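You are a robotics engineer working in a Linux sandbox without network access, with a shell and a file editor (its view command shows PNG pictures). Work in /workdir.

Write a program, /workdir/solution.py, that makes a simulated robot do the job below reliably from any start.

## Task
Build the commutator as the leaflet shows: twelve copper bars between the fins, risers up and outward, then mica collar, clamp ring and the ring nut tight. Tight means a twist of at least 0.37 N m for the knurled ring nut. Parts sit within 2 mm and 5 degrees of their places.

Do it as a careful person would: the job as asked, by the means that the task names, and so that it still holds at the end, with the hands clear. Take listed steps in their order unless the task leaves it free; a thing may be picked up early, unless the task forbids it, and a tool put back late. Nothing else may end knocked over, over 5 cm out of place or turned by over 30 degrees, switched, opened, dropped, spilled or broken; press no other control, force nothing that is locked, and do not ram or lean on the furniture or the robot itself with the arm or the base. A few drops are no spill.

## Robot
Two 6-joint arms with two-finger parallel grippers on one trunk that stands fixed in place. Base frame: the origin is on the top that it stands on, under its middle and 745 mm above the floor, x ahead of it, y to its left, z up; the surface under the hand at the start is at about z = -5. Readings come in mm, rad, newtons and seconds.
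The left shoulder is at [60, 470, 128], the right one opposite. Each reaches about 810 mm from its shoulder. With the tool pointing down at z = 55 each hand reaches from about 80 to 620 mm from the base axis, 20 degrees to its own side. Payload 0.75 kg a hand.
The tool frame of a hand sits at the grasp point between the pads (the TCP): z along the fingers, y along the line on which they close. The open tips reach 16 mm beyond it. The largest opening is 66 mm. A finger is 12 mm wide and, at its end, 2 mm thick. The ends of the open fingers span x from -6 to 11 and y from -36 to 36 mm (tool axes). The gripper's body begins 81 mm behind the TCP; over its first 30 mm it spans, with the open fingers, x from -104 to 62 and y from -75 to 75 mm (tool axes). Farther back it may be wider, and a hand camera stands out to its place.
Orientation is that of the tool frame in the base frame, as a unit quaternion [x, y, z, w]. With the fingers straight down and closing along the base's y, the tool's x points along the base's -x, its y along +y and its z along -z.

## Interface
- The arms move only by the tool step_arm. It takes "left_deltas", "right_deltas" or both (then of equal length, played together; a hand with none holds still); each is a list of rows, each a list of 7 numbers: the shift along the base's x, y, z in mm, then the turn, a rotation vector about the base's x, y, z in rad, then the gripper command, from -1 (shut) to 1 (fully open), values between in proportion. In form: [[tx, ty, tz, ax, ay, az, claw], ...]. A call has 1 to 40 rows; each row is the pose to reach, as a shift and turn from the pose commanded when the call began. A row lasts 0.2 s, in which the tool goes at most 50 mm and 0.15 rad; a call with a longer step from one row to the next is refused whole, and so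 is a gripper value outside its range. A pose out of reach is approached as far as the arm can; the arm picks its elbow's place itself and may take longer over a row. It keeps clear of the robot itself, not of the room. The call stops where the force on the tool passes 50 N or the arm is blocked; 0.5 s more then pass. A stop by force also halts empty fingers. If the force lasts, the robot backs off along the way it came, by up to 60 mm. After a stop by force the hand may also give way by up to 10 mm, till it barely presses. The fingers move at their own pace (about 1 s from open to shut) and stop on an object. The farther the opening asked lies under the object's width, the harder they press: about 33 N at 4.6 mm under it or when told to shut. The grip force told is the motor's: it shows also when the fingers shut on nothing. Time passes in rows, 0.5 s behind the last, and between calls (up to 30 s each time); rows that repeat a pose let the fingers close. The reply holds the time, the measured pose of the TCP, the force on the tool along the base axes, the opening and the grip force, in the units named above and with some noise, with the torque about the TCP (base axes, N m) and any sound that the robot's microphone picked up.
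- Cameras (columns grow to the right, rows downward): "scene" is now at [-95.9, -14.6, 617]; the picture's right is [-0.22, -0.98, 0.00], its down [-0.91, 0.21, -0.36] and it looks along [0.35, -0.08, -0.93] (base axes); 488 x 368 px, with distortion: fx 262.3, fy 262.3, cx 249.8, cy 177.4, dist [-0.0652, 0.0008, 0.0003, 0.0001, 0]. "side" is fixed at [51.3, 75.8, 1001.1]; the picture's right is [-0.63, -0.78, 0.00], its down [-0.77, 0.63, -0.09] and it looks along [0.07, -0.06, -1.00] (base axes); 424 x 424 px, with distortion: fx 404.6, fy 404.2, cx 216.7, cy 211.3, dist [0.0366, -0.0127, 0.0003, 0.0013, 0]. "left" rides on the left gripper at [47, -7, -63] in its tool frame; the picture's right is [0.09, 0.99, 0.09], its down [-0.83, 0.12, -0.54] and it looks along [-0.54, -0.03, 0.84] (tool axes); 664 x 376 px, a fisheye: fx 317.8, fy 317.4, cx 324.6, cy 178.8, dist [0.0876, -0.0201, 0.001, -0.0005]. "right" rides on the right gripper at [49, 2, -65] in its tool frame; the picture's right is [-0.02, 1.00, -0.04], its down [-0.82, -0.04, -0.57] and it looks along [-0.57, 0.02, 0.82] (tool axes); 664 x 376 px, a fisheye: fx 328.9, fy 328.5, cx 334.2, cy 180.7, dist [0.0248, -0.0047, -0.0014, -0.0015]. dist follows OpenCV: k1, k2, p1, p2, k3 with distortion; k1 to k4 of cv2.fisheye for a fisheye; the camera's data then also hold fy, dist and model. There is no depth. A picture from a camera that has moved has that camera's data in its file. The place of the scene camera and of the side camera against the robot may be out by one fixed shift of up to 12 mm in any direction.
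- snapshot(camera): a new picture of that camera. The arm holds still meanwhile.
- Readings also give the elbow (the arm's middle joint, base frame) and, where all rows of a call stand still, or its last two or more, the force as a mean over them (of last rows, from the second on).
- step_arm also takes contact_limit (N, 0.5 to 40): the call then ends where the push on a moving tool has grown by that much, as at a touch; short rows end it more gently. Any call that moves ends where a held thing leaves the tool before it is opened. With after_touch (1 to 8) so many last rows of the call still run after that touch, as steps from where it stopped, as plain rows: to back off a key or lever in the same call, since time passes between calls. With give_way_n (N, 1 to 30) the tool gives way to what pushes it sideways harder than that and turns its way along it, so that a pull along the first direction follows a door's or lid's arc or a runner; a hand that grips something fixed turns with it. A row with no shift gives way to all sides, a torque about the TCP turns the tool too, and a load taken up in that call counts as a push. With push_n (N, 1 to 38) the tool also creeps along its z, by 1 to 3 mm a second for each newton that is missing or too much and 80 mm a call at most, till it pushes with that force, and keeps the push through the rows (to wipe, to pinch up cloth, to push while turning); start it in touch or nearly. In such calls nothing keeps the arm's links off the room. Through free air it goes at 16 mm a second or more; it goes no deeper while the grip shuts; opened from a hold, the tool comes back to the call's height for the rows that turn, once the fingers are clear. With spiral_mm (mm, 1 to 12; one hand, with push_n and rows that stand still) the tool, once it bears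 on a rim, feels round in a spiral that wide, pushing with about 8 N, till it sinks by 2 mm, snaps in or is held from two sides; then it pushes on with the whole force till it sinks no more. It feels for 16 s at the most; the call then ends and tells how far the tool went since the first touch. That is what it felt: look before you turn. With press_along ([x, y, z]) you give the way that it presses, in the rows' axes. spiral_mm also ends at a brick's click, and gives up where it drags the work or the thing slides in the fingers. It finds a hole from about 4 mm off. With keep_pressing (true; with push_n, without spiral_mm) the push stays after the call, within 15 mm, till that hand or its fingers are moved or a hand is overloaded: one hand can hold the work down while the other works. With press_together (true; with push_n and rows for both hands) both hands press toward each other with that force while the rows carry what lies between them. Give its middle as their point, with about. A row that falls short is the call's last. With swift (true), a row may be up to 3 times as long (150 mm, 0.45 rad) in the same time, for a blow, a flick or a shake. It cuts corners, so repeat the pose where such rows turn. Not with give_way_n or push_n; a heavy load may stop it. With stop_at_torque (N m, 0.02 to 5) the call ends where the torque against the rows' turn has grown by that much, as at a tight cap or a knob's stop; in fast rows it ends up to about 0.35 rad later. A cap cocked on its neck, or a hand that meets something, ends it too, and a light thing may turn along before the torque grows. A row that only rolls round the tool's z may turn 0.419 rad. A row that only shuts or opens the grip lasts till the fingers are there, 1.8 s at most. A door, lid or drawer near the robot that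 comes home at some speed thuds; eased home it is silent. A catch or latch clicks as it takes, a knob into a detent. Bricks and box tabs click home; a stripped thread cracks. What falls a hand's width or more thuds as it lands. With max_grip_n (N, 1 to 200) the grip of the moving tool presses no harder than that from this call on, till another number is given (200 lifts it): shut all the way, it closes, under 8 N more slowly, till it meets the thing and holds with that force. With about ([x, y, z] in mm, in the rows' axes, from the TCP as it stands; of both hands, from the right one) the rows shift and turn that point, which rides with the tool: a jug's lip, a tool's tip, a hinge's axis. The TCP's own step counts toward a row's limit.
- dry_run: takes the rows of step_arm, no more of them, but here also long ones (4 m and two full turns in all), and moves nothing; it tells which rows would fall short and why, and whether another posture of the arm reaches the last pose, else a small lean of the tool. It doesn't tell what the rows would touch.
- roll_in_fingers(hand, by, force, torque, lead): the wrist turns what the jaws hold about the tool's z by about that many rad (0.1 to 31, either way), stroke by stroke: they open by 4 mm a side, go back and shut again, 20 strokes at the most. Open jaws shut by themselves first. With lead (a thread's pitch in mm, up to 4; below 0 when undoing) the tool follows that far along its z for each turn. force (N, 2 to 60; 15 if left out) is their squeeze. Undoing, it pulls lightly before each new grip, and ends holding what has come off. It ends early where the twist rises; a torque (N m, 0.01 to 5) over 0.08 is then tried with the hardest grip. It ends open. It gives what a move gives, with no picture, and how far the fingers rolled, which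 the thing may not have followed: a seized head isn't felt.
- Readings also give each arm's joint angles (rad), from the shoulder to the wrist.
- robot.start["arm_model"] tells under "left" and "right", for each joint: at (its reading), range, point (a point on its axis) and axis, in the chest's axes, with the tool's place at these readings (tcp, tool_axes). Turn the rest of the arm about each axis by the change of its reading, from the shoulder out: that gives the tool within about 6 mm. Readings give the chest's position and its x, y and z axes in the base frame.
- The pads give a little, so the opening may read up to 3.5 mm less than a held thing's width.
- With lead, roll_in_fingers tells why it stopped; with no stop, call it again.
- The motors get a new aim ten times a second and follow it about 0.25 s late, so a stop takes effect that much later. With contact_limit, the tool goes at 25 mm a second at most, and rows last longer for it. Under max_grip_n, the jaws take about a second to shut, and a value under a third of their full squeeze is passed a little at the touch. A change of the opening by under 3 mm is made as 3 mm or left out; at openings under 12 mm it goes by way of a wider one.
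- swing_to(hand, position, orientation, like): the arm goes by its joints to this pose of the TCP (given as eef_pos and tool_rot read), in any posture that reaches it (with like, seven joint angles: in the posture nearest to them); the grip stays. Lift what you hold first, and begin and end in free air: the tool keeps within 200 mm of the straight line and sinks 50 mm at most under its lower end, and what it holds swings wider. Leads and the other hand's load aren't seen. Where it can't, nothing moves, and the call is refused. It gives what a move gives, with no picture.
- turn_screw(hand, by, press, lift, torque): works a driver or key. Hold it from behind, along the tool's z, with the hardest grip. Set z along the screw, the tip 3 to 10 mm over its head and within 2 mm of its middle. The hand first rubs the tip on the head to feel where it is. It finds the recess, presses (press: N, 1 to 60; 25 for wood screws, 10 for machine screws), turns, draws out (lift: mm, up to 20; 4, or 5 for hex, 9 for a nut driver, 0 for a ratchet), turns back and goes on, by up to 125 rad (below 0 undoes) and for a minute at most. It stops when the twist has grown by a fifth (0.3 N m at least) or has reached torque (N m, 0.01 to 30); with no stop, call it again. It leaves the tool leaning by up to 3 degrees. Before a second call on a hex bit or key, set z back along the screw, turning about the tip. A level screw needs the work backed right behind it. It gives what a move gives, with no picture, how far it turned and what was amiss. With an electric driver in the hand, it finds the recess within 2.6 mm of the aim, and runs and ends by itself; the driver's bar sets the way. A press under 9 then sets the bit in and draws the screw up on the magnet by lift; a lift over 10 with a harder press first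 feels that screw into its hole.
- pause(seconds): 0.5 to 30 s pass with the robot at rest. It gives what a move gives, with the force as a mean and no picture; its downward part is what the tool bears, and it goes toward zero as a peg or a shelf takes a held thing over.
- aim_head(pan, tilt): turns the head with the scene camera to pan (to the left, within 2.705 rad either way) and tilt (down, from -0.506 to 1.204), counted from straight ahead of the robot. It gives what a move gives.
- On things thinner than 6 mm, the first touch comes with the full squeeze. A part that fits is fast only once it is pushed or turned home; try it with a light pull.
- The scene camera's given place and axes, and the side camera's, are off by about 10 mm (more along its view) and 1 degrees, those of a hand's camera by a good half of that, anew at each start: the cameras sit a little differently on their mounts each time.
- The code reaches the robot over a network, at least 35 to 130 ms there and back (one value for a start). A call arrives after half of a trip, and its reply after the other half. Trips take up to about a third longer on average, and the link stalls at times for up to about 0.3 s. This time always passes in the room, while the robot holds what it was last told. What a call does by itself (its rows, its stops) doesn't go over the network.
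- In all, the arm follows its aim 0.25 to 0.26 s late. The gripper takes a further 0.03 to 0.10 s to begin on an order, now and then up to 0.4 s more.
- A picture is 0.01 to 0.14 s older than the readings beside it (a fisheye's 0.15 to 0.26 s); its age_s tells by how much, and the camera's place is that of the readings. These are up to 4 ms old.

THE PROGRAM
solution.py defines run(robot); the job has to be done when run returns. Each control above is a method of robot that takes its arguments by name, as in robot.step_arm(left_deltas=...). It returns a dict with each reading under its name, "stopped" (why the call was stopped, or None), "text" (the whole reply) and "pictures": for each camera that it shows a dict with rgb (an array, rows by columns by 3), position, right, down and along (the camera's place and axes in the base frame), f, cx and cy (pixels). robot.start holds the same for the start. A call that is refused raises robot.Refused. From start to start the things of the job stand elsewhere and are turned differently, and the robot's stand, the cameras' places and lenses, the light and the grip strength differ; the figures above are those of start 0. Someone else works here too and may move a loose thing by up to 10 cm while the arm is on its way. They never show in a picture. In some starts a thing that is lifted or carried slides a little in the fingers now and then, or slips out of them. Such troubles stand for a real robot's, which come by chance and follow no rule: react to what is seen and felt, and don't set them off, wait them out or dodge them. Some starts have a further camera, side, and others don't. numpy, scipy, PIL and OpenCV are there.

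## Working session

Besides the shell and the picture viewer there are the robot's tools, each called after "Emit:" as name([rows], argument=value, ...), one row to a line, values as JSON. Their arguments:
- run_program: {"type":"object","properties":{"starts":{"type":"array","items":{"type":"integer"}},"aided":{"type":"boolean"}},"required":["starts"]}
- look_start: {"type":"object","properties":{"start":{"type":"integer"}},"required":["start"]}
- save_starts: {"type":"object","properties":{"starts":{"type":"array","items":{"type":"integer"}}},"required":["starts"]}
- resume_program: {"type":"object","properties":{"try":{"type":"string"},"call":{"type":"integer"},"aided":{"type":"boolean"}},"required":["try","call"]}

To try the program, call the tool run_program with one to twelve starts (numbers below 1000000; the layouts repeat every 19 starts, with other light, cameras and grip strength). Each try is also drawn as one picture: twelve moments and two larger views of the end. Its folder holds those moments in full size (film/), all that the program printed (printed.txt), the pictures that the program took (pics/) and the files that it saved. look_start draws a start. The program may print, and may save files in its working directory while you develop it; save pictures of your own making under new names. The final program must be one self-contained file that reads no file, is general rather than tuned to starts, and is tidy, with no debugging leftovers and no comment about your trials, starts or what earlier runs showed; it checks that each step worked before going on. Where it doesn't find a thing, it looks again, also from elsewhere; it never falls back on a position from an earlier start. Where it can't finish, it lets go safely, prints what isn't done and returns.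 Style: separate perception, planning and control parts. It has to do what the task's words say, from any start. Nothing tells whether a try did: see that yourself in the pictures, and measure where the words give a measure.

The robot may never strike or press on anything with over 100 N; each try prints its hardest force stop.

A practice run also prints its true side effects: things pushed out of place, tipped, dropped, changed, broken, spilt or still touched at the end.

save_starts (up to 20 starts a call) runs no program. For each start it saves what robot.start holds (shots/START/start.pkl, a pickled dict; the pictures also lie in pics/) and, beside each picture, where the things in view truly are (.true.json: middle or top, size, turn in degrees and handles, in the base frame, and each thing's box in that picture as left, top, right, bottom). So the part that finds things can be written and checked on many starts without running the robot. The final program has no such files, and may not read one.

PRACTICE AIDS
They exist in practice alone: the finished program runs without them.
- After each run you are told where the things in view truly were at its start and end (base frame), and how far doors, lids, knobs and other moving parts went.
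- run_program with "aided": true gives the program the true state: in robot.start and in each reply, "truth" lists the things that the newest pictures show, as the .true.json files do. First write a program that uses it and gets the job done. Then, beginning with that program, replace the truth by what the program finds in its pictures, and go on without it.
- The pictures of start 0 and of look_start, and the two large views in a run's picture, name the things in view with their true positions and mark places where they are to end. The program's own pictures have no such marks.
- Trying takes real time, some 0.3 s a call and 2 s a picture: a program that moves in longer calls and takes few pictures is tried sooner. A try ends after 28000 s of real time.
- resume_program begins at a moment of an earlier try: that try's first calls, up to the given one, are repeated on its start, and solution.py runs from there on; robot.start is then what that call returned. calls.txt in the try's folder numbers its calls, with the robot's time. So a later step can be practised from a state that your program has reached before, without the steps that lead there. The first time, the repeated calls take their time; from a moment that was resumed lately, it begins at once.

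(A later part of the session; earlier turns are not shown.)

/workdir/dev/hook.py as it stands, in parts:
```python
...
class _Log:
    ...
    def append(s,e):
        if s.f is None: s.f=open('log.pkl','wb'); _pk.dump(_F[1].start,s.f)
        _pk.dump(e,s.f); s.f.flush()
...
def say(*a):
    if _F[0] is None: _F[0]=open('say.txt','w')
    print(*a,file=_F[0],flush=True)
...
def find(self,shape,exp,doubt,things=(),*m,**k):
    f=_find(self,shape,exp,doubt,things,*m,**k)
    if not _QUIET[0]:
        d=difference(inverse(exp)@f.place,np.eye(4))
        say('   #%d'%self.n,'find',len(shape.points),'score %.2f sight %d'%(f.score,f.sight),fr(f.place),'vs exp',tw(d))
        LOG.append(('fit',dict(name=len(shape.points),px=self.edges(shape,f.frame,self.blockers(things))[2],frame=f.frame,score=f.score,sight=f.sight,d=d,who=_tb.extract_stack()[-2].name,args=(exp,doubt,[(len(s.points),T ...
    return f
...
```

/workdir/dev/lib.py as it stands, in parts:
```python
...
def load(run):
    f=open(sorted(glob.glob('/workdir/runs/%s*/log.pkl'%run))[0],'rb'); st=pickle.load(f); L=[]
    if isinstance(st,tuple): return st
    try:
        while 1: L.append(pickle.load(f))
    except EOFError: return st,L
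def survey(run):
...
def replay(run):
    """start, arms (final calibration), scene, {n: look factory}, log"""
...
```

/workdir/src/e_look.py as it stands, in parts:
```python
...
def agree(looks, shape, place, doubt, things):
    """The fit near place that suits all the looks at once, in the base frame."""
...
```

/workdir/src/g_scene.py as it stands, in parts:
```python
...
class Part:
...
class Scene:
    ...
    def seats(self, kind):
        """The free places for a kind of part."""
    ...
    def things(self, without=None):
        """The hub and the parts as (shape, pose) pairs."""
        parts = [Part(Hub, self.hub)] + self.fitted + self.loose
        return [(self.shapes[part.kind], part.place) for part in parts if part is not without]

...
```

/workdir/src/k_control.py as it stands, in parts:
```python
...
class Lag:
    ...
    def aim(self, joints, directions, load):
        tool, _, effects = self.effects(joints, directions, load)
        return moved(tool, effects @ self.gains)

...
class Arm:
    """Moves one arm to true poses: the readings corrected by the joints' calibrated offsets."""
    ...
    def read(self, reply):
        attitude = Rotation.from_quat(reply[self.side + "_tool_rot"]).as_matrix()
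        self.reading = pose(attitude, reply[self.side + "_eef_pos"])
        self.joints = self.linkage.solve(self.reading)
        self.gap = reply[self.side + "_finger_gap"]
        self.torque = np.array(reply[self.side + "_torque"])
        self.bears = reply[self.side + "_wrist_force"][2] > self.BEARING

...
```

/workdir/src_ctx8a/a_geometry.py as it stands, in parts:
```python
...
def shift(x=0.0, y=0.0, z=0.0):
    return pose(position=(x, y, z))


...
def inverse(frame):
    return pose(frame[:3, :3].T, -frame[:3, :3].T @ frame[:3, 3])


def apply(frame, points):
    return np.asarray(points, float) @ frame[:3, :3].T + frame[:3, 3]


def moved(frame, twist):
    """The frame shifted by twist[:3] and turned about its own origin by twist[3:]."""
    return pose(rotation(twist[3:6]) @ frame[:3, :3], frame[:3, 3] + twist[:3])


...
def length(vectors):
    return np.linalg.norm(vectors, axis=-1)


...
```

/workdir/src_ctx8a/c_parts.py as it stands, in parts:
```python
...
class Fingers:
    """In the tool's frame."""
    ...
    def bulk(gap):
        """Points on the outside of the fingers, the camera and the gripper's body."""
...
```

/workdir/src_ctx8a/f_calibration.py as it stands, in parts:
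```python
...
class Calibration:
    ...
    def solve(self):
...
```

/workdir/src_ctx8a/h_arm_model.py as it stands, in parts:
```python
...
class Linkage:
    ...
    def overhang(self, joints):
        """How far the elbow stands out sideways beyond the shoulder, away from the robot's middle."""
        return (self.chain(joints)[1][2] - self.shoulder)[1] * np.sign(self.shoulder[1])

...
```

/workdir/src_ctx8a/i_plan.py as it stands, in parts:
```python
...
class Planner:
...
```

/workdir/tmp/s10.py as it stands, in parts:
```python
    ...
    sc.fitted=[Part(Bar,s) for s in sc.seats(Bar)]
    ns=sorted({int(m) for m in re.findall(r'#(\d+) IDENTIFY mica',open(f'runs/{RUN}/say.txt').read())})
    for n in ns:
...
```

```bash
cd /workdir && sed -n '628,643p;784,797p' runs/045_start45001/say.txt | sed -e 's/  */ /g' | cut -c1-220; grep -n -B6 -A22 "row 14 (right" runs/045_start45001/say.txt | sed -e 's/  */ /g' | cut -c1-190 | tail -42; cat src/h_arm_model.py
```

```text
 [[168.0, -42.0, -0.0], [-49.0, 117.0, 65.0], [-30.0, 54.0, 67.0], [219.0, -67.0, -1.0], [104.0, 27.0, 1.0]]
#590 IDENTIFY mica collar 
 tumble 0.10 [ 150.9 51.2 10.5 -55.9 -9.6 -172.6] lean 82
 identified 0.00 [ 150.9 51.2 10.5 -55.9 -9.6 -172.6] lean 82
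#590 CLOSE_VIEWS 
 examined [505. -20. -1.] 0
#590 CLOSE_VIEWS 
 examined [489. 170. -0.] 4
 #594 l move [431.4 158.3 114. ] left [-0.6 -0.3 -0.9 -0.1 -0.1 -0.2] F [0.8, -0.7, 4.0] gap 66.0 Tz 0.01 
 #596 l move [386.2 171.1 76.8] left [ 0.5 0. 1.1 0.1 -0.1 0. ] F [-0.5, -1.4, 2.1] gap 66.0 Tz 0.1 
 #599 l move [384. 224.5 49.6] left [ 0.9 0.2 0.5 -0.1 0.2 0.4] F [-0.3, -1.3, 2.5] gap 66.0 Tz 0.02 
TROUBLE something holds up the left hand
#603 FREE
#603 RELEASE 
 #605 grip [66.] gap 65.9 pad [439.7 255.2 72.6]
 #606 l move [420.8 265.2 97.9] left [-0.5 -0.8 0.5 -0.2 0.3 -0.4] F [6.7, -4.1, -3.2] gap 66.0 Tz -0.04 
 examined [528. -9. 14.] 0
#748 CLOSE_VIEWS 
 examined [ -48. -228. 67.] 3
 #749 l move [340. 370. 200.] left [-0.2 -0.3 -0.8 -0.2 0.5 -0.1] F [-1.8, -0.3, -4.6] gap 66.0 Tz 0.08 
 #751 step_arm ['the right upper arm leant on something, up to 79 N', 'hardest press of base, trunk or arm so far: 78 N', 'stops so far: 1', 'stopped in row 8 (right hand): the arm was blocked (upper arm on something out
TROUBLE stopped in row 8 (right hand): the arm was blocked (upper arm on something outside); the commanded pose is now the measured one
#751 FREE
#751 RELEASE 
 #752 step_arm ['hardest press of base, trunk or arm so far: 78 N', 'stops so far: 1']
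 #753 step_arm ['hardest press of base, trunk or arm so far: 78 N', 'stops so far: 1']
 #753 grip [66.] gap 66.0 pad [ 191.8 -291.5 159.5]
 #754 step_arm ['the right upper arm leant on something, up to 19 N', 'hardest press of base, trunk or arm so far: 78 N', 'stops so far: 1']
 #754 r move [ 189.1 -291.6 192.5] left [ 0.2 -3. 10.5 -0.1 -0.6 1.5] F [5.0, 8.2, -5.3] gap 66.0 Tz 0.04 
#754 SEEK mica collar
1739-#1314 CLOSE_VIEWS 
1740- examined [602. 58. -0.] 0
1741-#1314 CHOOSE mica collar 
1742- plan left 4.59 [200.9 64.4 62.4 0.8 1.3 -0. ] lean 1 tilt 0 slant 1 width 31.1 47 roll 0.3 -> [200.1 63.6 46.3 0. 0. -81.3] 0.12 slack 151.0
1743-#1314 TAKE 
1744- #1315 step_arm ['hardest press of base, trunk or arm so far: 78 N', 'stops so far: 2']
1745: #1316 step_arm ['the right upper arm leant on something, up to 53 N', 'hardest press of base, trunk or arm so far: 78 N', 'stops so far: 3', 'stopped in row 14 (right hand): the arm wa
1746:TROUBLE stopped in row 14 (right hand): the arm was blocked (upper arm on something outside); the commanded pose is now the measured one
1747-#1316 FREE
1748-#1316 RELEASE 
1749- #1317 step_arm ['the right upper arm leant on something, up to 7 N', 'hardest press of base, trunk or arm so far: 78 N', 'stops so far: 3']
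1750- #1318 step_arm ['hardest press of base, trunk or arm so far: 78 N', 'stops so far: 3']
1751- #1318 grip [66.] gap 66.0 pad [ 68.1 -256.7 161.1]
1752- #1319 step_arm ['the right upper arm leant on something, up to 16 N', 'hardest press of base, trunk or arm so far: 78 N', 'stops so far: 3']
1753- #1319 r move [ 70.9 -255. 194.1] left [ 1.1 -1.2 0.4 0.4 -0.1 0.1] F [2.6, 2.2, -4.6] gap 66.0 Tz 0.12 
1754-#1319 CHOOSE mica collar 
1755- plan left 4.59 [200.9 64.4 62.4 0.8 1.3 -0. ] lean 1 tilt 0 slant 1 width 31.1 47 roll 0.3 -> [200.1 63.6 46.3 0. 0. -81.3] 0.12 slack 151.0
1756-#1319 TAKE 
1757- #1320 step_arm ['the right upper arm leant on something, up to 57 N', 'hardest press of base, trunk or arm so far: 78 N', 'stops so far: 4', 'stopped in row 9 (right hand): the arm was
1758-TROUBLE stopped in row 9 (right hand): the arm was blocked (upper arm on something outside); the commanded pose is now the measured one
1759-#1320 FREE
1760-#1320 RELEASE 
1761- #1321 step_arm ['the right upper arm leant on something, up to 4 N', 'hardest press of base, trunk or arm so far: 78 N', 'stops so far: 4']
1762- #1322 step_arm ['hardest press of base, trunk or arm so far: 78 N', 'stops so far: 4']
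1763- #1322 grip [66.] gap 66.0 pad [ 70. -261.7 176. ]
1764- #1323 step_arm ['hardest press of base, trunk or arm so far: 78 N', 'stops so far: 4']
1765- #1323 r move [ 72.6 -258.5 208.8] left [ 0.1 -1.4 -0.6 -0.1 -0.1 0.2] F [0.0, -1.9, -4.2] gap 66.0 Tz 0.09 
1766-#1323 CHOOSE mica collar 
1767- plan left 4.59 [200.9 64.4 62.4 0.8 1.3 -0. ] lean 1 tilt 0 slant 1 width 31.1 47 roll 0.3 -> [200.1 63.6 46.3 0. 0. -81.3] 0.12 slack 151.0
1768-#1323 TAKE 
# ======================================================================================
# Planning: the arms' kinematics
# ======================================================================================


class Linkage:
    """A six-joint arm with a spherical wrist, built from the robot's own arm model.

    The last joint is counted about the tool's z for both arms.
    """

    JOINTS = [0, 1, 3, 4, 5, 6]

    def __init__(self, model, chest):
        self.rest = np.array(model["at"])[self.JOINTS]
        self.limits = np.array(model["range"])[self.JOINTS]
        self.points = apply(chest, model["point"])[self.JOINTS]
        self.axes = unit(np.array(model["axis"])[self.JOINTS] @ chest[:3, :3].T)
        self.tool = chest @ pose(Rotation.from_matrix(np.transpose(model["tool_axes"])).as_matrix(), model["tcp"])
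        if self.axes[5] @ self.tool[:3, 2] < 0:
            self.axes[5], self.rest[5], self.limits[5] = -self.axes[5], -self.rest[5], -self.limits[5, ::-1]
        self.shoulder, elbow, wrist = self.points[[1, 2, 4]]
        self.upper, self.fore = elbow - self.shoulder, wrist - elbow
        self.wrist = apply(inverse(self.tool), wrist)

    def chain(self, joints):
        """The tool's pose, and a point and the axis of each joint."""
        frame, points, axes = np.eye(4), [], []
        for point, axis, angle in zip(self.points, self.axes, joints - self.rest):
            points.append(apply(frame, point))
            axes.append(frame[:3, :3] @ axis)
            spin = rotation(axis * angle)
            frame = frame @ pose(spin, point - spin @ point)
        return frame @ self.tool, np.array(points), np.array(axes)

    def forward(self, joints):
        return self.chain(joints)[0]

    def span(self, tool):
        """From the shoulder to the wrist."""
        return length(apply(tool, self.wrist) - self.shoulder)

    def slack(self, tool):
        """By how much the arm is short of being stretched at this pose."""
        return length(self.upper) + length(self.fore) - self.span(tool)

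    def overhang(self, joints):
        """How far the elbow stands out sideways beyond the shoulder, away from the robot's middle."""
        return (self.chain(joints)[1][2] - self.shoulder)[1] * np.sign(self.shoulder[1])

    def solve(self, tool):
        """Joint angles for a pose, elbow up and wrist bent as at rest. The limits are not checked."""
        a, turns = self.axes, np.zeros(6)
        way = apply(tool, self.wrist) - self.shoulder
        turns[0] = swing(a[0], self.upper + self.fore, way)
        upper, fore = length(self.upper), length(self.fore)
        bend = (way @ way - upper ** 2 - fore ** 2) / (2 * upper * fore)
        at_rest = swing(a[2], self.upper, self.fore)
        turns[2] = np.sign(at_rest) * np.arccos(np.clip(bend, -1, 1)) - at_rest
        frame = rotation(a[0] * turns[0])
        turns[1] = swing(a[1], self.upper + rotation(a[2] * turns[2]) @ self.fore, frame.T @ way)
        frame = frame @ rotation(a[1] * turns[1]) @ rotation(a[2] * turns[2])
        wrist = frame.T @ tool[:3, :3] @ self.tool[:3, :3].T
        at_rest = swing(a[4], a[3], a[5])
        turns[4] = np.sign(at_rest) * np.arccos(np.clip(a[3] @ wrist @ a[5], -1, 1)) - at_rest
        turns[3] = swing(a[3], rotation(a[4] * turns[4]) @ a[5], wrist @ a[5])
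        turns[5] = swing(a[5], a[4], rotation(a[4] * -turns[4]) @ rotation(a[3] * -turns[3]) @ wrist @ a[4])
        return wrapped(self.rest + turns)

    def line(self, start, end, step, turn_step):
        """Joint angles along a straight line of the tool, rolling it within the wrist's range."""
        first, last = self.forward(start), self.forward(end)
        tilt = np.cross(first[:3, 2], last[:3, 2])
        tilt = unit(tilt) * np.arctan2(length(tilt), first[:3, 2] @ last[:3, 2])
        way = np.r_[last[:3, 3] - first[:3, 3], tilt]
        spin = length(tilt) + np.abs(end - start)[[0, 3, 5]].sum()
        count = int(1.5 * max(length(way[:3]) / step, spin / turn_step)) + 1
        times = np.arange(1, count) / count
        path = [start]
        for share in times ** 2 * (3 - 2 * times):
            path.append(np.clip(self.solve(moved(first, way * share)), *(self.limits + [0.1, -0.1]).T))
            path[-1][5] = start[5] + (end[5] - start[5]) * share
        path.append(end)
        tools = [self.forward(joints) for joints in path]
        splits = [int(length(difference(a, b)[3:]) / turn_step) for a, b in zip(tools, tools[1:])]
        return [joints for a, b, split in zip(path, path[1:], splits) for joints in np.linspace(a, b, split + 2)[1:]]
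```

View /workdir/runs/045_start45001/film.png

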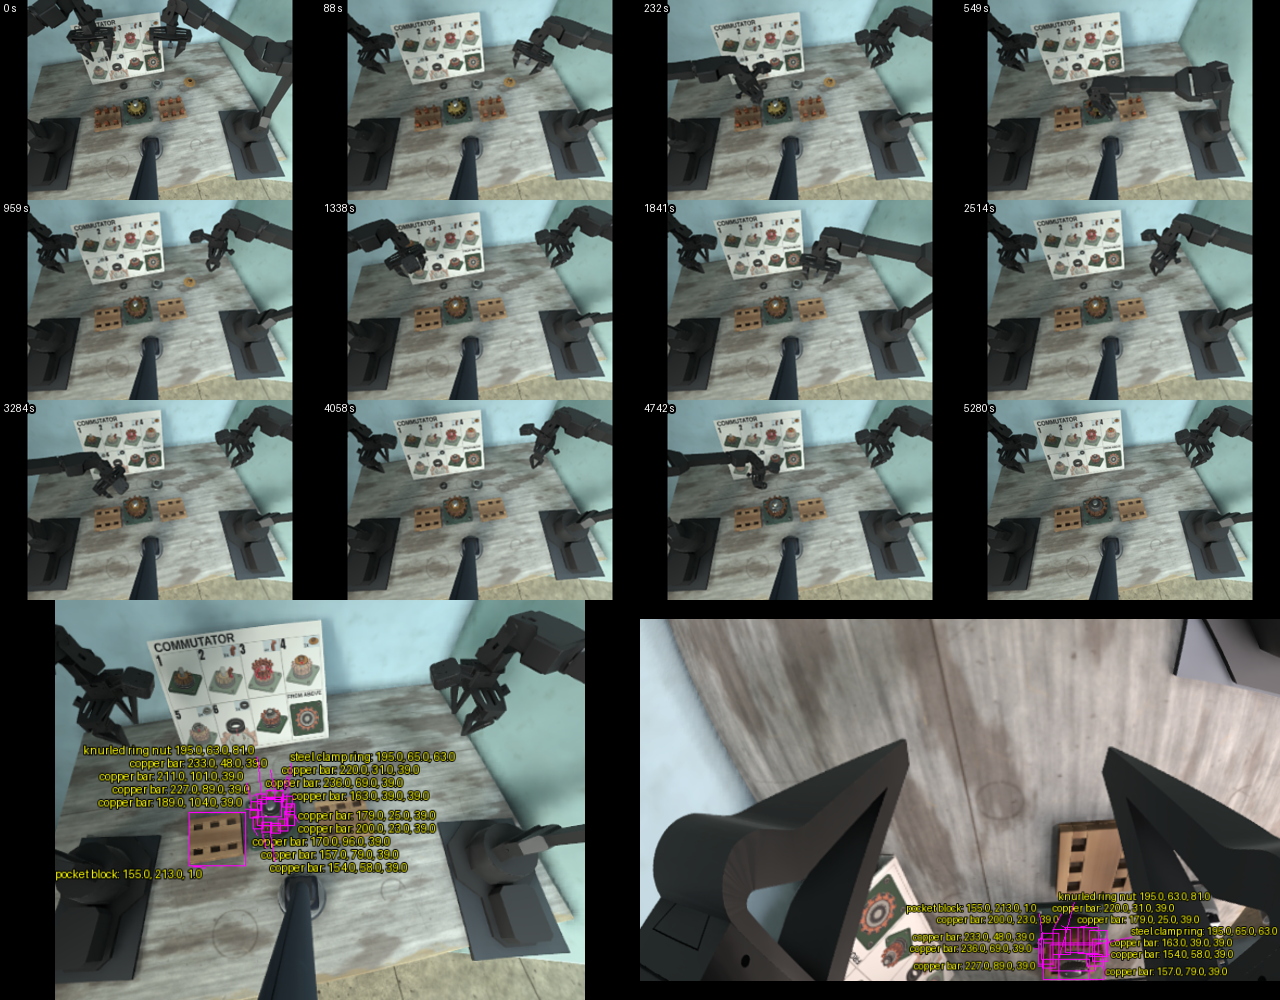

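```bash
cd /workdir && cat > tmp/s12.py <<'EOF'
exec(open('/workdir/dev/lib.py').read())
import sys
st,LOG=load('045_start45001')
class Rb: start=st
arms={s:Arm(Rb,s) for s in('left','right')}
cmd={s:a.command for s,a in arms.items()}
for k,kw,r,n in LOG:
    if k!='step_arm': continue
    s=[x for x in kw if x.endswith('deltas')][0][:-7]; a=arms[s]
    aims=[moved(cmd[s],np.array(row[:6])) for row in kw[s+'_deltas']]
    a.read(r); cmd[s]=aims[-1] if not r['stopped'] else a.lag.aim(a.joints,np.zeros(6),0)
    if n in (600,601,602,603,750,751,754,1019,1020,1315,1316,1319,1320,1324,1328):
        print(n,s,'end',a.reading[:3,3].round(),'q',a.joints.round(2),'overhang',round(a.linkage.overhang(a.joints)),'F',r[s+'_wrist_force'],r['stopped'])
        print('    oh',[round(a.linkage.overhang(a.linkage.solve(T))) for T in aims])
        print('    wrist r',[round(length((apply(T,a.linkage.wrist)-a.linkage.shoulder)[:2])) for T in aims][::3],'z',[round((apply(T,a.linkage.wrist)-a.linkage.shoulder)[2]) for T in aims][::3])
        print('    aims',aims[0][:3,3].round(),aims[-1][:3,3].round(),aims[-1][:3,2].round(2),'hand xmax',[round(apply(T,Fingers.bulk(66))[:,0].max()) for T in aims][::3],'zmin',[round(apply(T,Fingers.bulk(66))[:,2].min()) for T in aims][::3])
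P=Planner(list(arms.values()),st['pictures']['scene']['position']); a=arms['right']
for c in (0,1): print([(round(a.linkage.overhang(a.linkage.solve(T))),round(length((apply(T,a.linkage.wrist)-a.linkage.shoulder)[:2]))) for T in P.survey(a,c)])
EOF
python tmp/s12.py
```

```text
601 left end [381. 215.  95.] q [ 0.69 -0.05  2.28 -0.21  0.21 -0.41] overhang -28 F [-3.0, 3.9, 1.1] None
    oh [-45, -44, -42, -41, -39, -37, -35, -32, -30, -28, -27, -25, -24, -23, -23, -25, -25, -26, -26, -26]
    wrist r [281, 281, 281, 280, 280, 280, 282] z [86, 93, 105, 118, 127, 125, 124]
    aims [383. 206.  68.] [386. 212. 104.] [ 0.54 -0.39 -0.74] hand xmax [446, 444, 443, 444, 445, 446, 449] zmin [44, 49, 60, 74, 85, 82, 82]
602 left end [414. 244.  94.] q [ 0.54 -0.02  2.24  0.24  0.23  0.94] overhang -28 F [-7.2, 2.1, 0.5] None
    oh [-26, -26, -26, -26, -26, -26, -26, -26, -26, -26, -26, -26, -26, -26, -26, -26, -26, -26, -26]
    wrist r [283, 284, 285, 287, 290, 292, 294] z [124, 124, 125, 125, 125, 125, 125]
    aims [387. 213. 104.] [421. 244. 102.] [ 0.53 -0.39 -0.75] hand xmax [452, 456, 459, 461, 461, 459, 459] zmin [83, 85, 83, 80, 77, 74, 72]
603 left end [426. 243.  82.] q [0.52 0.03 2.26 0.63 0.13 1.57] overhang -34 F [-7.5, 6.1, 18.4] None
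    oh [-26, -26, -26, -26, -26, -26, -26, -25, -27, -28, -29, -31, -33, -34, -36, -37, -37, -37, -37]
    wrist r [295, 297, 297, 294, 294, 295, 295] z [125, 125, 125, 117, 102, 90, 89]
    aims [422. 246. 102.] [422. 252.  64.] [ 0.52 -0.38 -0.76] hand xmax [460, 464, 466, 461, 460, 460, 460] zmin [71, 70, 69, 59, 44, 32, 31]
750 right end [ 238. -337.  195.] q [ 0.67 -0.41  2.09 -0.03  1.52 -1.49] overhang 40 F [5.1, 2.9, 2.6] None
    oh [1, 2, 3, 3, 5, 6, 8, 10, 13, 16, 19, 23, 27, 32, 37, 42]
    wrist r [295, 289, 279, 264, 248, 231] z [282, 281, 280, 277, 274, 271]
    aims [ 328. -379.  211.] [ 237. -336.  199.] [-0.02 -0.05 -1.  ] hand xmax [410, 405, 395, 380, 361, 336] zmin [193, 192, 190, 188, 185, 182]
751 right end [ 186. -307.  178.] q [ 0.92 -0.47  2.19 -0.01  1.45 -1.57] overhang 66 F [2.1, 3.1, 2.0] stopped in row 8 (right hand): the arm was blocked (upper arm on something outside); the commanded pose is now the measured one
    oh [47, 53, 59, 65, 70, 75, 79, 82, 84, 83, 83, 82, 81, 78, 75, 72]
    wrist r [226, 214, 207, 210, 216, 226] z [270, 266, 263, 257, 259, 256]
    aims [ 227. -331.  198.] [  75. -255.  184.] [ 0.02 -0.05 -1.  ] hand xmax [326, 292, 252, 206, 172, 154] zmin [180, 177, 174, 168, 170, 167]
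754 right end [ 187. -302.  186.] q [ 0.91 -0.47  2.17  0.01  1.47 -1.51] overhang 66 F [5.0, 8.2, -5.3] None
    oh [70, 71, 72, 72, 73, 73, 73]
    wrist r [209, 208, 207] z [256, 274, 276]
    aims [ 190. -301.  184.] [ 189. -304.  204.] [ 0.01  0.01 -1.  ] hand xmax [284, 285, 284] zmin [168, 185, 187]
1019 right end [ 239. -335.  196.] q [ 0.67 -0.4   2.08 -0.02  1.52 -1.49] overhang 38 F [4.4, 4.1, 2.5] None
    oh [1, 1, 2, 3, 4, 5, 7, 9, 12, 15, 18, 22, 26, 31, 36, 41]
    wrist r [298, 292, 281, 266, 249, 233] z [287, 286, 285, 282, 279, 276]
    aims [ 329. -381.  216.] [ 237. -337.  204.] [-0.02 -0.06 -1.  ] hand xmax [413, 408, 398, 383, 362, 336] zmin [198, 197, 195, 193, 190, 186]
1020 right end [ 184. -312.  183.] q [ 0.92 -0.47  2.18 -0.02  1.5  -1.64] overhang 66 F [-1.4, -1.1, -3.6] stopped in row 8 (right hand): the arm was blocked (upper arm on something outside); the commanded pose is now the measured one
    oh [47, 53, 59, 65, 70, 75, 79, 82, 83, 83, 83, 82, 80, 78, 75, 71]
    wrist r [228, 215, 208, 211, 217, 227] z [275, 271, 268, 262, 264, 261]
    aims [ 227. -332.  203.] [  73. -254.  189.] [ 0.04 -0.06 -1.  ] hand xmax [326, 291, 249, 202, 170, 153] zmin [185, 182, 178, 172, 174, 171]
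1315 right end [  -2. -227.  177.] q [ 1.84 -0.3   2.06 -0.02  1.44  1.76] overhang 31 F [-3.7, 5.7, 1.2] None
    oh [-17, -17, -16, -14, -13, -11, -9, -6, -3, 0, 4, 8, 12, 16, 20, 25, 30, 35]
    wrist r [313, 310, 304, 294, 282, 268] z [246, 247, 247, 247, 248, 249]
    aims [ -68. -195.  175.] [  -1. -227.  178.] [ 0.04 -0.03 -1.  ] hand xmax [50, 53, 59, 67, 76, 87] zmin [158, 158, 158, 159, 159, 160]
1316 right end [  78. -267.  177.] q [ 1.5  -0.45  2.18 -0.02  1.49  0.92] overhang 77 F [-1.2, 2.1, -2.9] stopped in row 14 (right hand): the arm was blocked (upper arm on something outside); the commanded pose is now the measured one
    oh [40, 46, 51, 56, 61, 66, 71, 75, 80, 83, 86, 89, 91, 92, 93, 92, 91, 90]
    wrist r [254, 239, 226, 214, 205, 201] z [250, 252, 253, 255, 257, 260]
    aims [   6. -230.  179.] [ 145. -292.  193.] [ 0.01 -0.02 -1.  ] hand xmax [114, 143, 172, 200, 227, 254] zmin [161, 163, 164, 166, 168, 171]
1319 right end [  76. -266.  198.] q [ 1.51 -0.45  2.11 -0.02  1.57  0.93] overhang 77 F [2.6, 2.2, -4.6] None
    oh [81, 82, 83, 84, 84, 84, 84]
    wrist r [216, 216, 215] z [258, 276, 278]
    aims [  77. -264.  187.] [  77. -265.  206.] [ 0.02 -0.05 -1.  ] hand xmax [204, 204, 204] zmin [169, 186, 189]
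1320 right end [  78. -272.  192.] q [ 1.5  -0.45  2.13 -0.02  1.57  0.78] overhang 76 F [-3.0, -1.2, -3.4] stopped in row 9 (right hand): the arm was blocked (upper arm on something outside); the commanded pose is now the measured one
    oh [84, 85, 85, 86, 87, 88, 89, 90, 91, 92, 92, 92, 91, 90, 88, 83]
    wrist r [215, 213, 209, 205, 202, 205] z [274, 273, 274, 274, 274, 277]
    aims [  78. -268.  203.] [ 156. -299.  206.] [-0.   -0.05 -1.  ] hand xmax [205, 211, 223, 239, 258, 282] zmin [184, 184, 184, 185, 185, 188]
1324 right end [  91. -276.  206.] q [ 1.44 -0.44  2.08 -0.03  1.64  0.61] overhang 75 F [1.8, -2.6, -3.6] stopped in row 10 (right hand): the arm was blocked (upper arm on something outside); the commanded pose is now the measured one
    oh [82, 82, 83, 84, 85, 86, 87, 88, 89, 89, 89, 89, 88, 87, 82, 79, 76, 73, 68, 64, 59, 54]
    wrist r [218, 216, 212, 207, 205, 208, 213, 222] z [288, 288, 287, 286, 286, 286, 286, 285]
    aims [  80. -273.  217.] [ 217. -329.  214.] [-0.01 -0.07 -1.  ] hand xmax [207, 213, 225, 241, 261, 286, 310, 333] zmin [199, 198, 198, 197, 197, 197, 198, 197]
1328 right end [ 114. -282.  218.] q [ 1.33 -0.44  2.04 -0.04  1.7   0.36] overhang 71 F [0.8, -4.2, -4.6] stopped in row 11 (right hand): the arm was blocked; the commanded pose is now the measured one
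    oh [79, 79, 80, 81, 81, 82, 83, 84, 84, 84, 84, 83, 81, 76, 73, 70, 66, 61, 57, 52, 47]
    wrist r [221, 218, 214, 211, 209, 215, 222] z [302, 301, 300, 298, 295, 293, 292]
    aims [  92. -277.  231.] [ 228. -333.  219.] [-0.02 -0.08 -1.  ] hand xmax [216, 223, 235, 253, 274, 299, 324] zmin [212, 212, 210, 209, 206, 205, 204]
[(-14, 327), (-31, 340), (0, 298), (-5, 304), (-70, 386), (-140, 462), (-91, 400), (-20, 317), (-16, 314)]
[(4, 291), (-20, 321), (-16, 314), (1, 296), (-26, 325), (-140, 461), (-97, 431), (0, 298), (-43, 361)]
```

```bash
cd /workdir && cat > tmp/s13.py <<'EOF'
exec(open('/workdir/dev/lib.py').read())
import re
for RUN in ('045_start45003','045_start45001','045_start45006'):
    sc,views,look,LOG=replay(RUN); txt=open(f'runs/{RUN}/say.txt').read()
    sc.fitted=[Part(Bar,s) for s in sc.seats(Bar)]
    for kind in (Collar,ClampRing,Nut):
        ns=sorted({int(m) for m in re.findall(r'#(\d+) IDENTIFY '+kind.NAME,txt)}); seat=sc.seats(kind)[0]; out=[]
        for n in ns[:2]:
            L=[look(m) for m in views if m<=n][-4:] if 0 else [look(m) for m in sorted(m for m in views if m<=n)[-4:]]
            f=agree(L,sc.shapes[kind],seat,np.array([4,4,4,.15,.15,.001])/3,sc.things())
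            g=[l.find(sc.shapes[kind],seat@shift(z=6*(kind is Nut)),[2,2,4,.03,.03,.001],sc.things()) for l in L]
            out+=['|',n,round(f.score,2),(inverse(seat)@f.frame)[2,3].round(1),[(round(x.score,2).item(),round((inverse(seat)@x.place)[2,3])) for x in g]]
        print(RUN[-5:],kind.NAME,*out)
        sc.fitted.append(Part(kind,seat))
EOF
python tmp/s13.py; grep -n -E "TROUBLE|examined|identified|plan .*RESCUE|SEEK" runs/045_start45003/say.txt | sed -e 's/  */ /g' | cut -c1-130 | awk '/injected 11/{exit} {print}'
```

```text
45003 mica collar | 827 0.02 1.2 [(0.13, 2), (0.09, 5), (0.16, 2), (0.18, 5)] | 908 0.36 1.2 [(0.39, 1), (0.48, -1), (0.45, 0), (0.46, 0)]
45003 clamp ring | 952 0.2 -3.4 [(0.19, -4), (0.24, 0), (0.25, -5), (0.24, -5)] | 1035 0.45 0.9 [(0.51, -1), (0.51, 0), (0.48, 0), (0.5, -1)]
256:TROUBLE stopped in row 5 (right hand): the held thing left the tool; the commanded pose is now the measured one
261:#219 SEEK copper bar
297: examined [ 88. -272. 20.] 0
299: examined [ 101. -257. 54.] 0
301: examined [ 97. -177. 9.] 4
311: identified 0.29 [ 114.8 -170.9 5.4 -57.2 -1.9 -94.2] lean 93
314: identified 0.25 [ 85.2 -172.1 4.3 57.2 3.1 -86.1] lean 90
316: examined [ 90. -268. 24.] 0
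318: examined [ 65. 157. 18.] 4
328: identified 0.17 [ 77.2 136.1 9.2 1.8 57.3 128.4] lean 91
331: identified 0.17 [ 56.4 156.5 8.7 56.9 -2.1 115.1] lean 97
333: examined [ 66. 197. 11.] 4
342: identified 0.25 [ 89.1 213.2 8.9 -57.3 1.4 -91.9] lean 90
345: identified 0.25 [ 40.5 214.2 11.4 57.2 -1.5 39.3] lean 93
347: examined [ 64. 121. 24.] 4
356: identified 0.26 [ 85.9 98.1 9. -57.3 1.7 85.7] lean 90
359: identified 0.20 [ 76.4 137.5 9.2 -0.7 -57.2 172.9] lean 93
361: examined [ 82. 181. 65.] 4
370: identified 0.23 [ 76.9 194.3 65.9 -2.1 -57.2 170.7] lean 91
373: identified 0.23 [ 76.9 194.3 65.9 -2. -57.2 171.5] lean 91
375: examined [114. 189. 12.] 4
384: identified 0.30 [109.7 222.6 0.7 -1.2 -57.3 178.9] lean 90
387: identified 0.30 [109.7 222.5 0.8 -1.2 -57.3 178.8] lean 90
389: examined [ 82. 137. 67.] 4
398: identified 0.22 [ 69.9 124.7 74. 1.5 57.3 178.4] lean 90
401: identified 0.22 [ 70. 124.5 73.6 1.6 57.3 178.5] lean 90
402:TROUBLE a copper bar is not to be found
543:#454 SEEK copper bar
571: examined [170. -22. 40.] 4
581: identified 0.46 [ 169.8 -42.8 14.8 0.9 -1.5 -149.8] lean 2
592:TROUBLE stopped in row 6 (right hand): the held thing left the tool; the commanded pose is now the measured one
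597:#528 SEEK copper bar
627: examined [ 96. -253. 13.] 0
629: examined [ 101. -193. 17.] 4
639: identified 0.00 [ 78.8 -263.9 10.5 -2.7 55. 141.1] lean 106
642: identified 0.18 [ 87.5 -211.8 -1.9 -4. 56.9 -176.7] lean 85
644: examined [ 106. -242. 50.] 1
646: examined [ 89. -272. 24.] 0
648: examined [ 65. 157. 18.] 4
658: identified 0.18 [ 79. 195.4 8.3 -1.9 -57.3 -165.8] lean 90
661: identified 0.17 [ 79.4 117.1 19.8 1.5 57.3 179. ] lean 90
663: examined [ 66. 197. 11.] 4
672: identified 0.23 [ 89.2 222.8 0.1 -57.3 1.4 88.6] lean 91
675: identified 0.22 [ 88.9 212.9 5.7 -57.1 1.7 -74.2] lean 85
677: examined [ 62. 119. 20.] 4
686: identified 0.28 [ 86. 98. 8.7 -57.3 1.8 81.9] lean 89
689: identified 0.21 [ 47. 88.9 9.8 1.7 57.3 135.6] lean 91
691: examined [ 82. 182. 67.] 4
700: identified 0.19 [ 90.9 134.2 62.5 2.1 57.3 -85.5] lean 89
703: identified 0.18 [ 88.9 150.5 52.6 0.9 57.2 -176. ] lean 93
705: examined [ 75. 134. 55.] 4
714: identified 0.21 [ 87.8 126.3 50.9 0.6 57. -169.4] lean 96
717: identified 0.19 [ 87.7 125.5 50.2 0.7 57.1 -171.8] lean 95
719: examined [112. 171. 9.] 4
728: identified 0.27 [108.5 171.5 0.7 -1.9 -57.3 178. ] lean 91
731: identified 0.27 [117.7 201. 10.1 -2.1 -57.2 167.8] lean 92
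732:TROUBLE a copper bar is not to be found
737:#654 SEEK copper barTraceback (most recent call last):
  File "/workdir/tmp/s13.py", line 12, in <module>
    out+=['|',n,round(f.score,2),(inverse(seat)@f.frame)[2,3].round(1),[(round(x.score,2).item(),round((inverse(seat)@x.place)[2,3])) for x in g]]
                                                                         ^^^^^^^^^^^^^^^^^^^^^
AttributeError: 'float' object has no attribute 'item'
```

```bash
cd /workdir && sed -n '243,297p;402,445p;582,627p;732,775p' runs/045_start45003/say.txt | grep -v -E "move \[ *[-0-9. ]+ 200\. *\]" | sed -e 's/  */ /g' | cut -c1-150; sed -i 's/round(x.score,2).item()/round(float(x.score),2)/' tmp/s13.py; python tmp/s13.py
```

```text
 #204 find 2007 score 0.58 sight 403 [209.6 -23.4 13.5 -0.2 -0.2 -1.6] vs exp [ 0.3 0.2 -1.1 0.2 -0.2 0.1]
 #204 find 494 score 0.60 sight 138 [172.6 0.4 14.1 -0.8 -1.2 148.8] vs exp [ 0.3 -0.9 0.7 -1.2 -0. 0.3]
#204 CHOOSE copper bar 
 plan right 6.5 [ 86.8 -274.3 -3.1 0. 0. 1.4] lean 0 tilt 30 slant 30 width 18.6 35 roll -0.07 -> [165.8 -22.4 14.5 0. 0. 178.4] 2.68 slack 234.0
#204 TAKE 
 #210 r move [ 89. -248.7 82.3] left [-1.1 1.2 -1.3 0.2 0.1 0. ] F [0.2, 0.2, 3.0] gap 36.0 Tz 0.09 
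 #211 find 386 score 0.58 sight 135 [ 87.1 -275.2 -2.9 -0.1 0.8 1.7] vs exp [ 0.3 -0.9 0.2 -0.8 -0.1 0.3]
 #212 r move [ 89.3 -258.1 65.9] left [ 0.1 0. -1.3 0.1 -0.1 0.2] F [1.2, 1.3, 3.2] gap 36.0 Tz 0.03 
 #213 find 386 score 0.64 sight 139 [ 86.9 -274.7 -2.9 -0. 0.3 2.4] vs exp [-0.3 0.5 -0. 0.5 0.1 0.6]
 #214 r move [ 89.3 -266.2 52.2] left [ 0.4 1.2 0.3 0.1 0.1 -0.3] F [0.6, 1.3, 3.1] gap 36.0 Tz -0.13 T
 #215 grip [0] gap 17.8 pad [ 89.8 -275.6 43.2]
 #216 step_arm ['stopped in row 5 (right hand): the held thing left the tool; the commanded pose is now the measured one']
TROUBLE stopped in row 5 (right hand): the held thing left the tool; the commanded pose is now the measured one
#216 FREE
#216 RELEASE 
 #218 grip [8.] gap 7.9 pad [ 90.3 -274.2 63.6]
 #219 r move [ 89.3 -255. 90.6] left [-0.1 -1.2 1.5 0. -0. -0.1] F [-0.1, -2.9, -4.4] gap 7.9 Tz -0.07 
#219 SEEK copper bar
#219 SURVEY
 #222 grip [66.] gap 66.0 pad [ 260.5 -316.8 188.8]
 #246 grip [66.] gap 65.7 pad [257.9 314.9 190. ]
#266 SEARCH 
 mica collar [ 296. -150.7 -9.7 0. 0. 0. ] 0.6
 copper bar [ 154.7 -271.5 -2.9 0. 0. -9.5] 0.54
 copper bar [ 150.2 -183.6 -2.9 0. 0. 1.6] 0.51
 copper bar [ 152.6 -227.1 -2.8 0. 0. 1.9] 0.5
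 ring nut [ 295.4 -263.1 -9.4 0. 0. 0. ] 0.5
 copper bar [ 87.2 -275.4 -3. 0. 0. 2.3] 0.49
 copper bar [ 82.3 -186.8 -2.8 0. 0. 2.2] 0.49
 copper bar [ 84.4 -230.7 -3.1 0. 0. 1.9] 0.48
 clamp ring [267.4 131.9 -10.3 0. 0. 0. ] 0.47
#266 SUSPECTS copper bar 
 [[88.0, -272.0, 20.0], [101.0, -257.0, 54.0], [97.0, -177.0, 9.0], [65.0, 157.0, 18.0], [66.0, 197.0, 11.0]]
#266 CLOSE_VIEWS 
 examined [ 88. -272. 20.] 0
TROUBLE a copper bar is not to be found
#345 FREE
#345 RELEASE 
 #347 grip [66.] gap 65.7 pad [107.2 111.9 160.3]
 #348 l move [105. 113.9 193.3] left [-0.2 1.4 -0.6 -0.2 0.1 -0. ] F [0.8, -0.4, -4.7] gap 65.7 Tz 0.04 
#348 CHOOSE copper bar 
 plan right 4.53 [ 150.2 -183.6 -2.9 0. 0. 1.6] lean 0 tilt 0 slant 0 width 18.6 35 roll -0.32 -> [208.1 -67.2 14.5 0. 0. -91.6] 1.26 slack 156.0
#348 TAKE 
 #352 r move [ 152.9 -180.6 87.7] left [-0.5 -0.7 -0.5 0.2 0.1 0.1] F [-0.2, -6.2, 0.4] gap 36.0 Tz 0.04 
 #353 find 386 score 0.63 sight 160 [ 151.4 -183.5 -2.4 -0.5 -0.3 3.1] vs exp [ 1.2 0.1 0.5 0.2 -0.5 1.5]
 #354 r move [ 153.4 -180.7 69.2] left [-0.8 0.1 -0.3 -0. -0.1 -0.5] F [0.4, 0.2, 2.9] gap 36.0 Tz -0.05 
 #355 find 386 score 0.59 sight 178 [ 151.7 -183.2 -3.5 -0.7 0. 2.6] vs exp [ 0.3 0.2 -1.1 -0.3 -0.2 -0.4]
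 #356 r move [ 153.6 -180.1 52.1] left [ 0.5 0. 0.7 -0.1 -0.1 -0.3] F [0.6, 0.6, 2.9] gap 36.0 Tz 0.1 T
 #357 grip [0] gap 17.7 pad [ 153. -183.3 40. ]
 #358 r move [ 152.7 -180.3 73. ] left [-0.4 -0.6 0.7 0.1 0.1 -0. ] F [0.4, -0.4, -5.9] gap 17.7 Tz 0.04 
#358 INSERT_BAR 
 #360 r move [210.6 -78.1 127.1] left [ 0.5 0.2 -0.5 -0.3 0. 0. ] F [-2.8, -7.0, -2.8] gap 17.7 Tz 0.1 
#360 SEE_HELD
 #361 find 494 score 0.59 sight 171 [208.1 -74.7 73. 0.1 -0.8 -92. ] vs exp [-0.4 0.7 -0.2 -0.1 0.5 -0.3]
 #361 find 2007 score 0.49 sight 521 [208.9 -23.6 14.7 0.3 0.1 -1.6] vs exp [-0.4 0. 0.1 -0.1 0.3 0.1]
 #362 r move [210. -77.7 110.5] left [ 0.2 1. -0.3 0.1 0.2 -0. ] F [1.1, 0.0, 1.2] gap 17.7 Tz -0.06 
 #363 r move [209.8 -78.7 89.4] left [ 0.2 0.3 2.9 0.1 0.1 -0.1] F [0.8, 1.9, 1.7] gap 17.7 Tz -0.03 T
 #364 r move [210.1 -67.7 89.4] left [-1.2 1.6 1.6 0.7 -0.1 0.1] F [-2.5, -12.4, -2.0] gap 17.7 Tz 0.04 T
 #365 r move [210. -69.8 65.5] left [-1.2 -0.4 -2.7 -0.4 0.3 0.1] F [0.4, -1.3, 9.2] gap 17.7 Tz 0.06 T
#365 INSPECT 
#365 RELEASE 
 #367 grip [26.] gap 25.6 pad [208.2 -69.6 57.1]
 #368 r move [211. -69.6 90.2] left [-0.4 0.9 1.4 0.3 -0. -0. ] F [0.4, 0.0, -4.5] gap 25.6 Tz 0.07 
 #369 r move [210.1 -69.9 124.3] left [ 0.6 -1.4 1.1 -0.1 0. 0.1] F [0.0, 0.0, -5.0] gap 49.6 Tz -0.06 
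 #370 find 2007 score 0.52 sight 617 [208.9 -23.8 14.7 0.2 0. -1.6] vs exp [-0.5 -0.2 0.2 -0. 0.2 0.1]
 #370 find 494 score 0.63 sight 142 [208. -67.4 15. -0.2 0.2 -91.1] vs exp [ 0. 0.3 0.2 0.4 -0.2 0.5]
#370 CHOOSE copper bar 
 plan right 4.73 [ 152.6 -227.1 -2.8 0. 0. 1.9] lean 0 tilt 0 slant 0 width 18.6 35 roll -0.38 -> [230. -62. 14.5 0. 0. -61.6] 0.69 slack 141.0
#370 TAKE 
 #372 r move [ 155.3 -224. 87.8] left [-0.7 2. -0.6 -0. 0.1 -0. ] F [-0.2, 0.1, 3.2] gap 35.7 Tz 0.03 
 #373 find 386 score 0.61 sight 160 [ 153.5 -227. -3.1 -0.2 -0.2 3. ] vs exp [ 0.9 0.1 -0.2 0.2 -0.2 1.1]
 #374 r move [ 156. -224.2 68.5] left [-0.4 -1. 0.4 0.3 -0.1 -0.1] F [1.5, 1.0, 3.3] gap 35.7 Tz -0.01 
 #375 find 386 score 0.54 sight 178 [ 153.5 -227.1 -3.5 -0.3 0.6 2.5] vs exp [-0. -0.1 -0.4 -0.8 -0.1 -0.5]
 #376 r move [ 155.9 -223.4 52.1] left [-0.1 -1.1 -0.3 -0.1 0.1 0.1] F [2.0, -0.1, 3.1] gap 35.7 Tz 0.08 T
 #377 grip [0] gap 17.7 pad [ 156. -226. 41.]
 #378 r move [ 155.8 -222.8 73.9] left [-0.1 -0.8 -0.6 -0. -0. -0. ] F [-1.1, 0.4, -7.1] gap 17.7 Tz -0.02 
#378 INSERT_BAR 
 #379 r move [238.3 -69.8 128. ] left [ 1.1 1.5 -0. -0. 0.2 0. ] F [-4.5, -8.6, -3.1] gap 17.7 Tz 0.07 
#516 CHOOSE copper bar 
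 plan right 7.99 [ 87.2 -275.5 -3. 0. 0. 1.2] lean 0 tilt 15 slant 15 width 18.6 35 roll -0.09 -> [165.8 -22.4 14.5 0. 0. 178.4] 2.89 slack 181.0
#516 TAKE 
 #519 r move [ 89.7 -260.7 86.6] left [-1. 1. 1.1 0.2 0. 0.1] F [0.5, 0.4, 2.7] gap 35.9 Tz 0.03 
 #520 find 386 score 0.53 sight 141 [ 87.5 -275.5 -3.1 -0.1 0.1 2.2] vs exp [ 0.3 -0. -0.1 -0.1 -0.1 1. ]
 #521 r move [ 89.8 -265.4 68.1] left [-1.3 -0.5 0.3 0. -0.1 0. ] F [-0.1, 0.4, 2.3] gap 35.9 Tz -0.1 
 #522 find 386 score 0.54 sight 156 [ 87.4 -275.6 -3.1 0.1 0.3 2. ] vs exp [-0.2 -0. -0.1 -0.2 0.2 -0.2]
 #523 r move [ 90.1 -269.5 52.6] left [ 0.5 -0.1 0.1 0.2 0.1 0.3] F [1.0, 1.1, 3.2] gap 35.9 Tz 0.06 T
 #524 grip [0] gap 17.8 pad [ 89.6 -275.9 41.8]
 #525 step_arm ['stopped in row 6 (right hand): the held thing left the tool; the commanded pose is now the measured one']
TROUBLE stopped in row 6 (right hand): the held thing left the tool; the commanded pose is now the measured one
#525 FREE
#525 RELEASE 
 #527 grip [8.] gap 7.9 pad [ 89.5 -275.7 63.3]
 #528 r move [ 89.3 -264. 94.3] left [-0.6 -0.3 2.2 0.1 -0.1 0.2] F [1.0, 0.3, -4.4] gap 7.9 Tz 0.0 
#528 SEEK copper bar
#528 SURVEY
 #530 grip [66.] gap 65.5 pad [ 259. -315.7 190.7]
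#573 SEARCH 
 mica collar [ 296. -150.7 -9.8 0. 0. -0. ] 0.6
 ring nut [ 295.5 -263.3 -9.6 0. 0. 0. ] 0.5
 copper bar [ 87.4 -275.3 -3.1 0. 0. 0.8] 0.5
 clamp ring [267.4 131.5 -9.9 0. 0. 0. ] 0.46
#573 SUSPECTS copper bar 
 [[96.0, -253.0, 13.0], [101.0, -193.0, 17.0], [106.0, -242.0, 50.0], [65.0, 157.0, 18.0], [66.0, 197.0, 11.0]]
#573 CLOSE_VIEWS 
 examined [ 96. -253. 13.] 0
TROUBLE a copper bar is not to be found
#651 FREE
#651 RELEASE 
 #653 grip [66.] gap 65.7 pad [140.4 147.1 102.3]
 #654 l move [137.9 148.9 135.2] left [ 0. -0.4 -0. -0.2 -0. -0. ] F [-0.3, -0.4, -3.9] gap 65.7 Tz 0.06 
#654 SEEK copper bar
#654 SURVEY
#701 SEARCH 
 mica collar [ 296.2 -150.5 -9.6 0. 0. 0. ] 0.62
 ring nut [ 295.3 -263.6 -9.7 0. 0. 0. ] 0.54
 copper bar [ 87.4 -274.9 -3.2 0. 0. 0. ] 0.51
 clamp ring [268. 131.2 -10.2 0. 0. -0. ] 0.48
#701 CHOOSE copper bar 
 plan right 13.88 [ 87.4 -274.9 -3.2 0. 0. 0. ] lean 0 tilt 15 slant 15 width 18.6 35 roll -0.08 -> [165.8 -22.4 14.5 0. 0. 178.4] 2.89 slack 181.0
#701 TAKE 
 #703 r move [ 90.2 -260.1 86.3] left [ 0.8 -0.2 0.5 -0. 0.1 0.1] F [1.6, 0.7, 1.7] gap 35.5 Tz 0.15 
 #704 find 386 score 0.59 sight 139 [ 88.1 -274.8 -3.6 -0.2 -0. 0.8] vs exp [ 0.7 0.2 -0.4 0. -0.2 0.8]
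 #705 r move [ 90.5 -264.9 67.6] left [ 1. 0.1 -0.9 0.1 -0.2 -0. ] F [-0.9, 3.6, 3.8] gap 35.5 Tz -0.1 
 #706 find 386 score 0.58 sight 152 [ 87.8 -274.8 -3.5 0. -0. 1. ] vs exp [-0.3 -0. 0.1 -0. 0.3 0.1]
 #707 r move [ 90.5 -269. 52.2] left [-0.7 -0. 0.6 0. 0.1 0.1] F [-0.3, 0.7, 2.8] gap 35.5 Tz -0.06 T
 #708 grip [0] gap 17.8 pad [ 91.2 -275. 41.7]
 #709 r move [ 91.1 -269.2 73.6] left [ 0.3 1.2 1.9 0.3 -0.1 -0. ] F [0.4, 0.5, -6.1] gap 17.8 Tz 0.01 
#709 INSERT_BAR 
 #712 r move [154.8 -27.6 127.7] left [-0.4 0. 0.1 0.2 -0.1 -0.1] F [0.2, -0.1, 1.7] gap 17.8 Tz -0.01 
#712 SEE_HELD
45003 mica collar | 827 0.02 1.2 [(0.13, 2), (0.09, 5), (0.16, 2), (0.18, 5)] | 908 0.36 1.2 [(0.39, 1), (0.48, -1), (0.45, 0), (0.46, 0)]
45003 clamp ring | 952 0.2 -3.4 [(0.19, -4), (0.24, 0), (0.25, -5), (0.24, -5)] | 1035 0.45 0.9 [(0.51, -1), (0.51, 0), (0.48, 0), (0.5, -1)]
45003 ring nut | 1045 0.08 -0.5 [(0.34, 1), (0.48, 1), (0.53, 1), (0.4, 0)] | 1132 0.0 0.0 [(0.0, 6), (0.0, 6), (0.0, 6), (0.0, 6)]
45001 mica collar | 454 0.05 3.6 [(0.16, 2), (0.14, 5), (0.24, 8), (0.14, 4)] | 537 0.28 2.6 [(0.42, 2), (0.36, 1), (0.36, -1), (0.4, 3)]
45001 clamp ring | 1506 0.15 -1.8 [(0.09, 4), (0.24, -4), (0.19, 0), (0.17, 0)] | 1588 0.49 2.4 [(0.52, 2), (0.55, 1), (0.54, 1), (0.58, 1)]
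45001 ring nut | 1598 0.08 -1.3 [(0.47, 1), (0.16, 0), (0.31, 0), (0.46, 1)] | 1678 0.3 5.1 [(0.46, 6), (0.45, 4), (0.56, 4), (0.51, 5)]
45006 mica collar | 485 0.03 2.2 [(0.18, 5), (0.13, 6), (0.12, 6), (0.12, 7)] | 563 0.38 1.6 [(0.41, 1), (0.42, 2), (0.48, 0), (0.58, -1)]
45006 clamp ring | 670 0.2 -2.6 [(0.21, -4), (0.24, -4), (0.23, -5), (0.27, -4)] | 754 0.47 1.2 [(0.56, -1), (0.53, -1), (0.55, 0), (0.56, 0)]
45006 ring nut | 764 0.11 -2.7 [(0.45, -2), (0.37, -2), (0.52, -1), (0.49, 1)] | 836 0.0 0.0 [(0.0, 6), (0.0, 6), (0.0, 6), (0.0, 6)]
```

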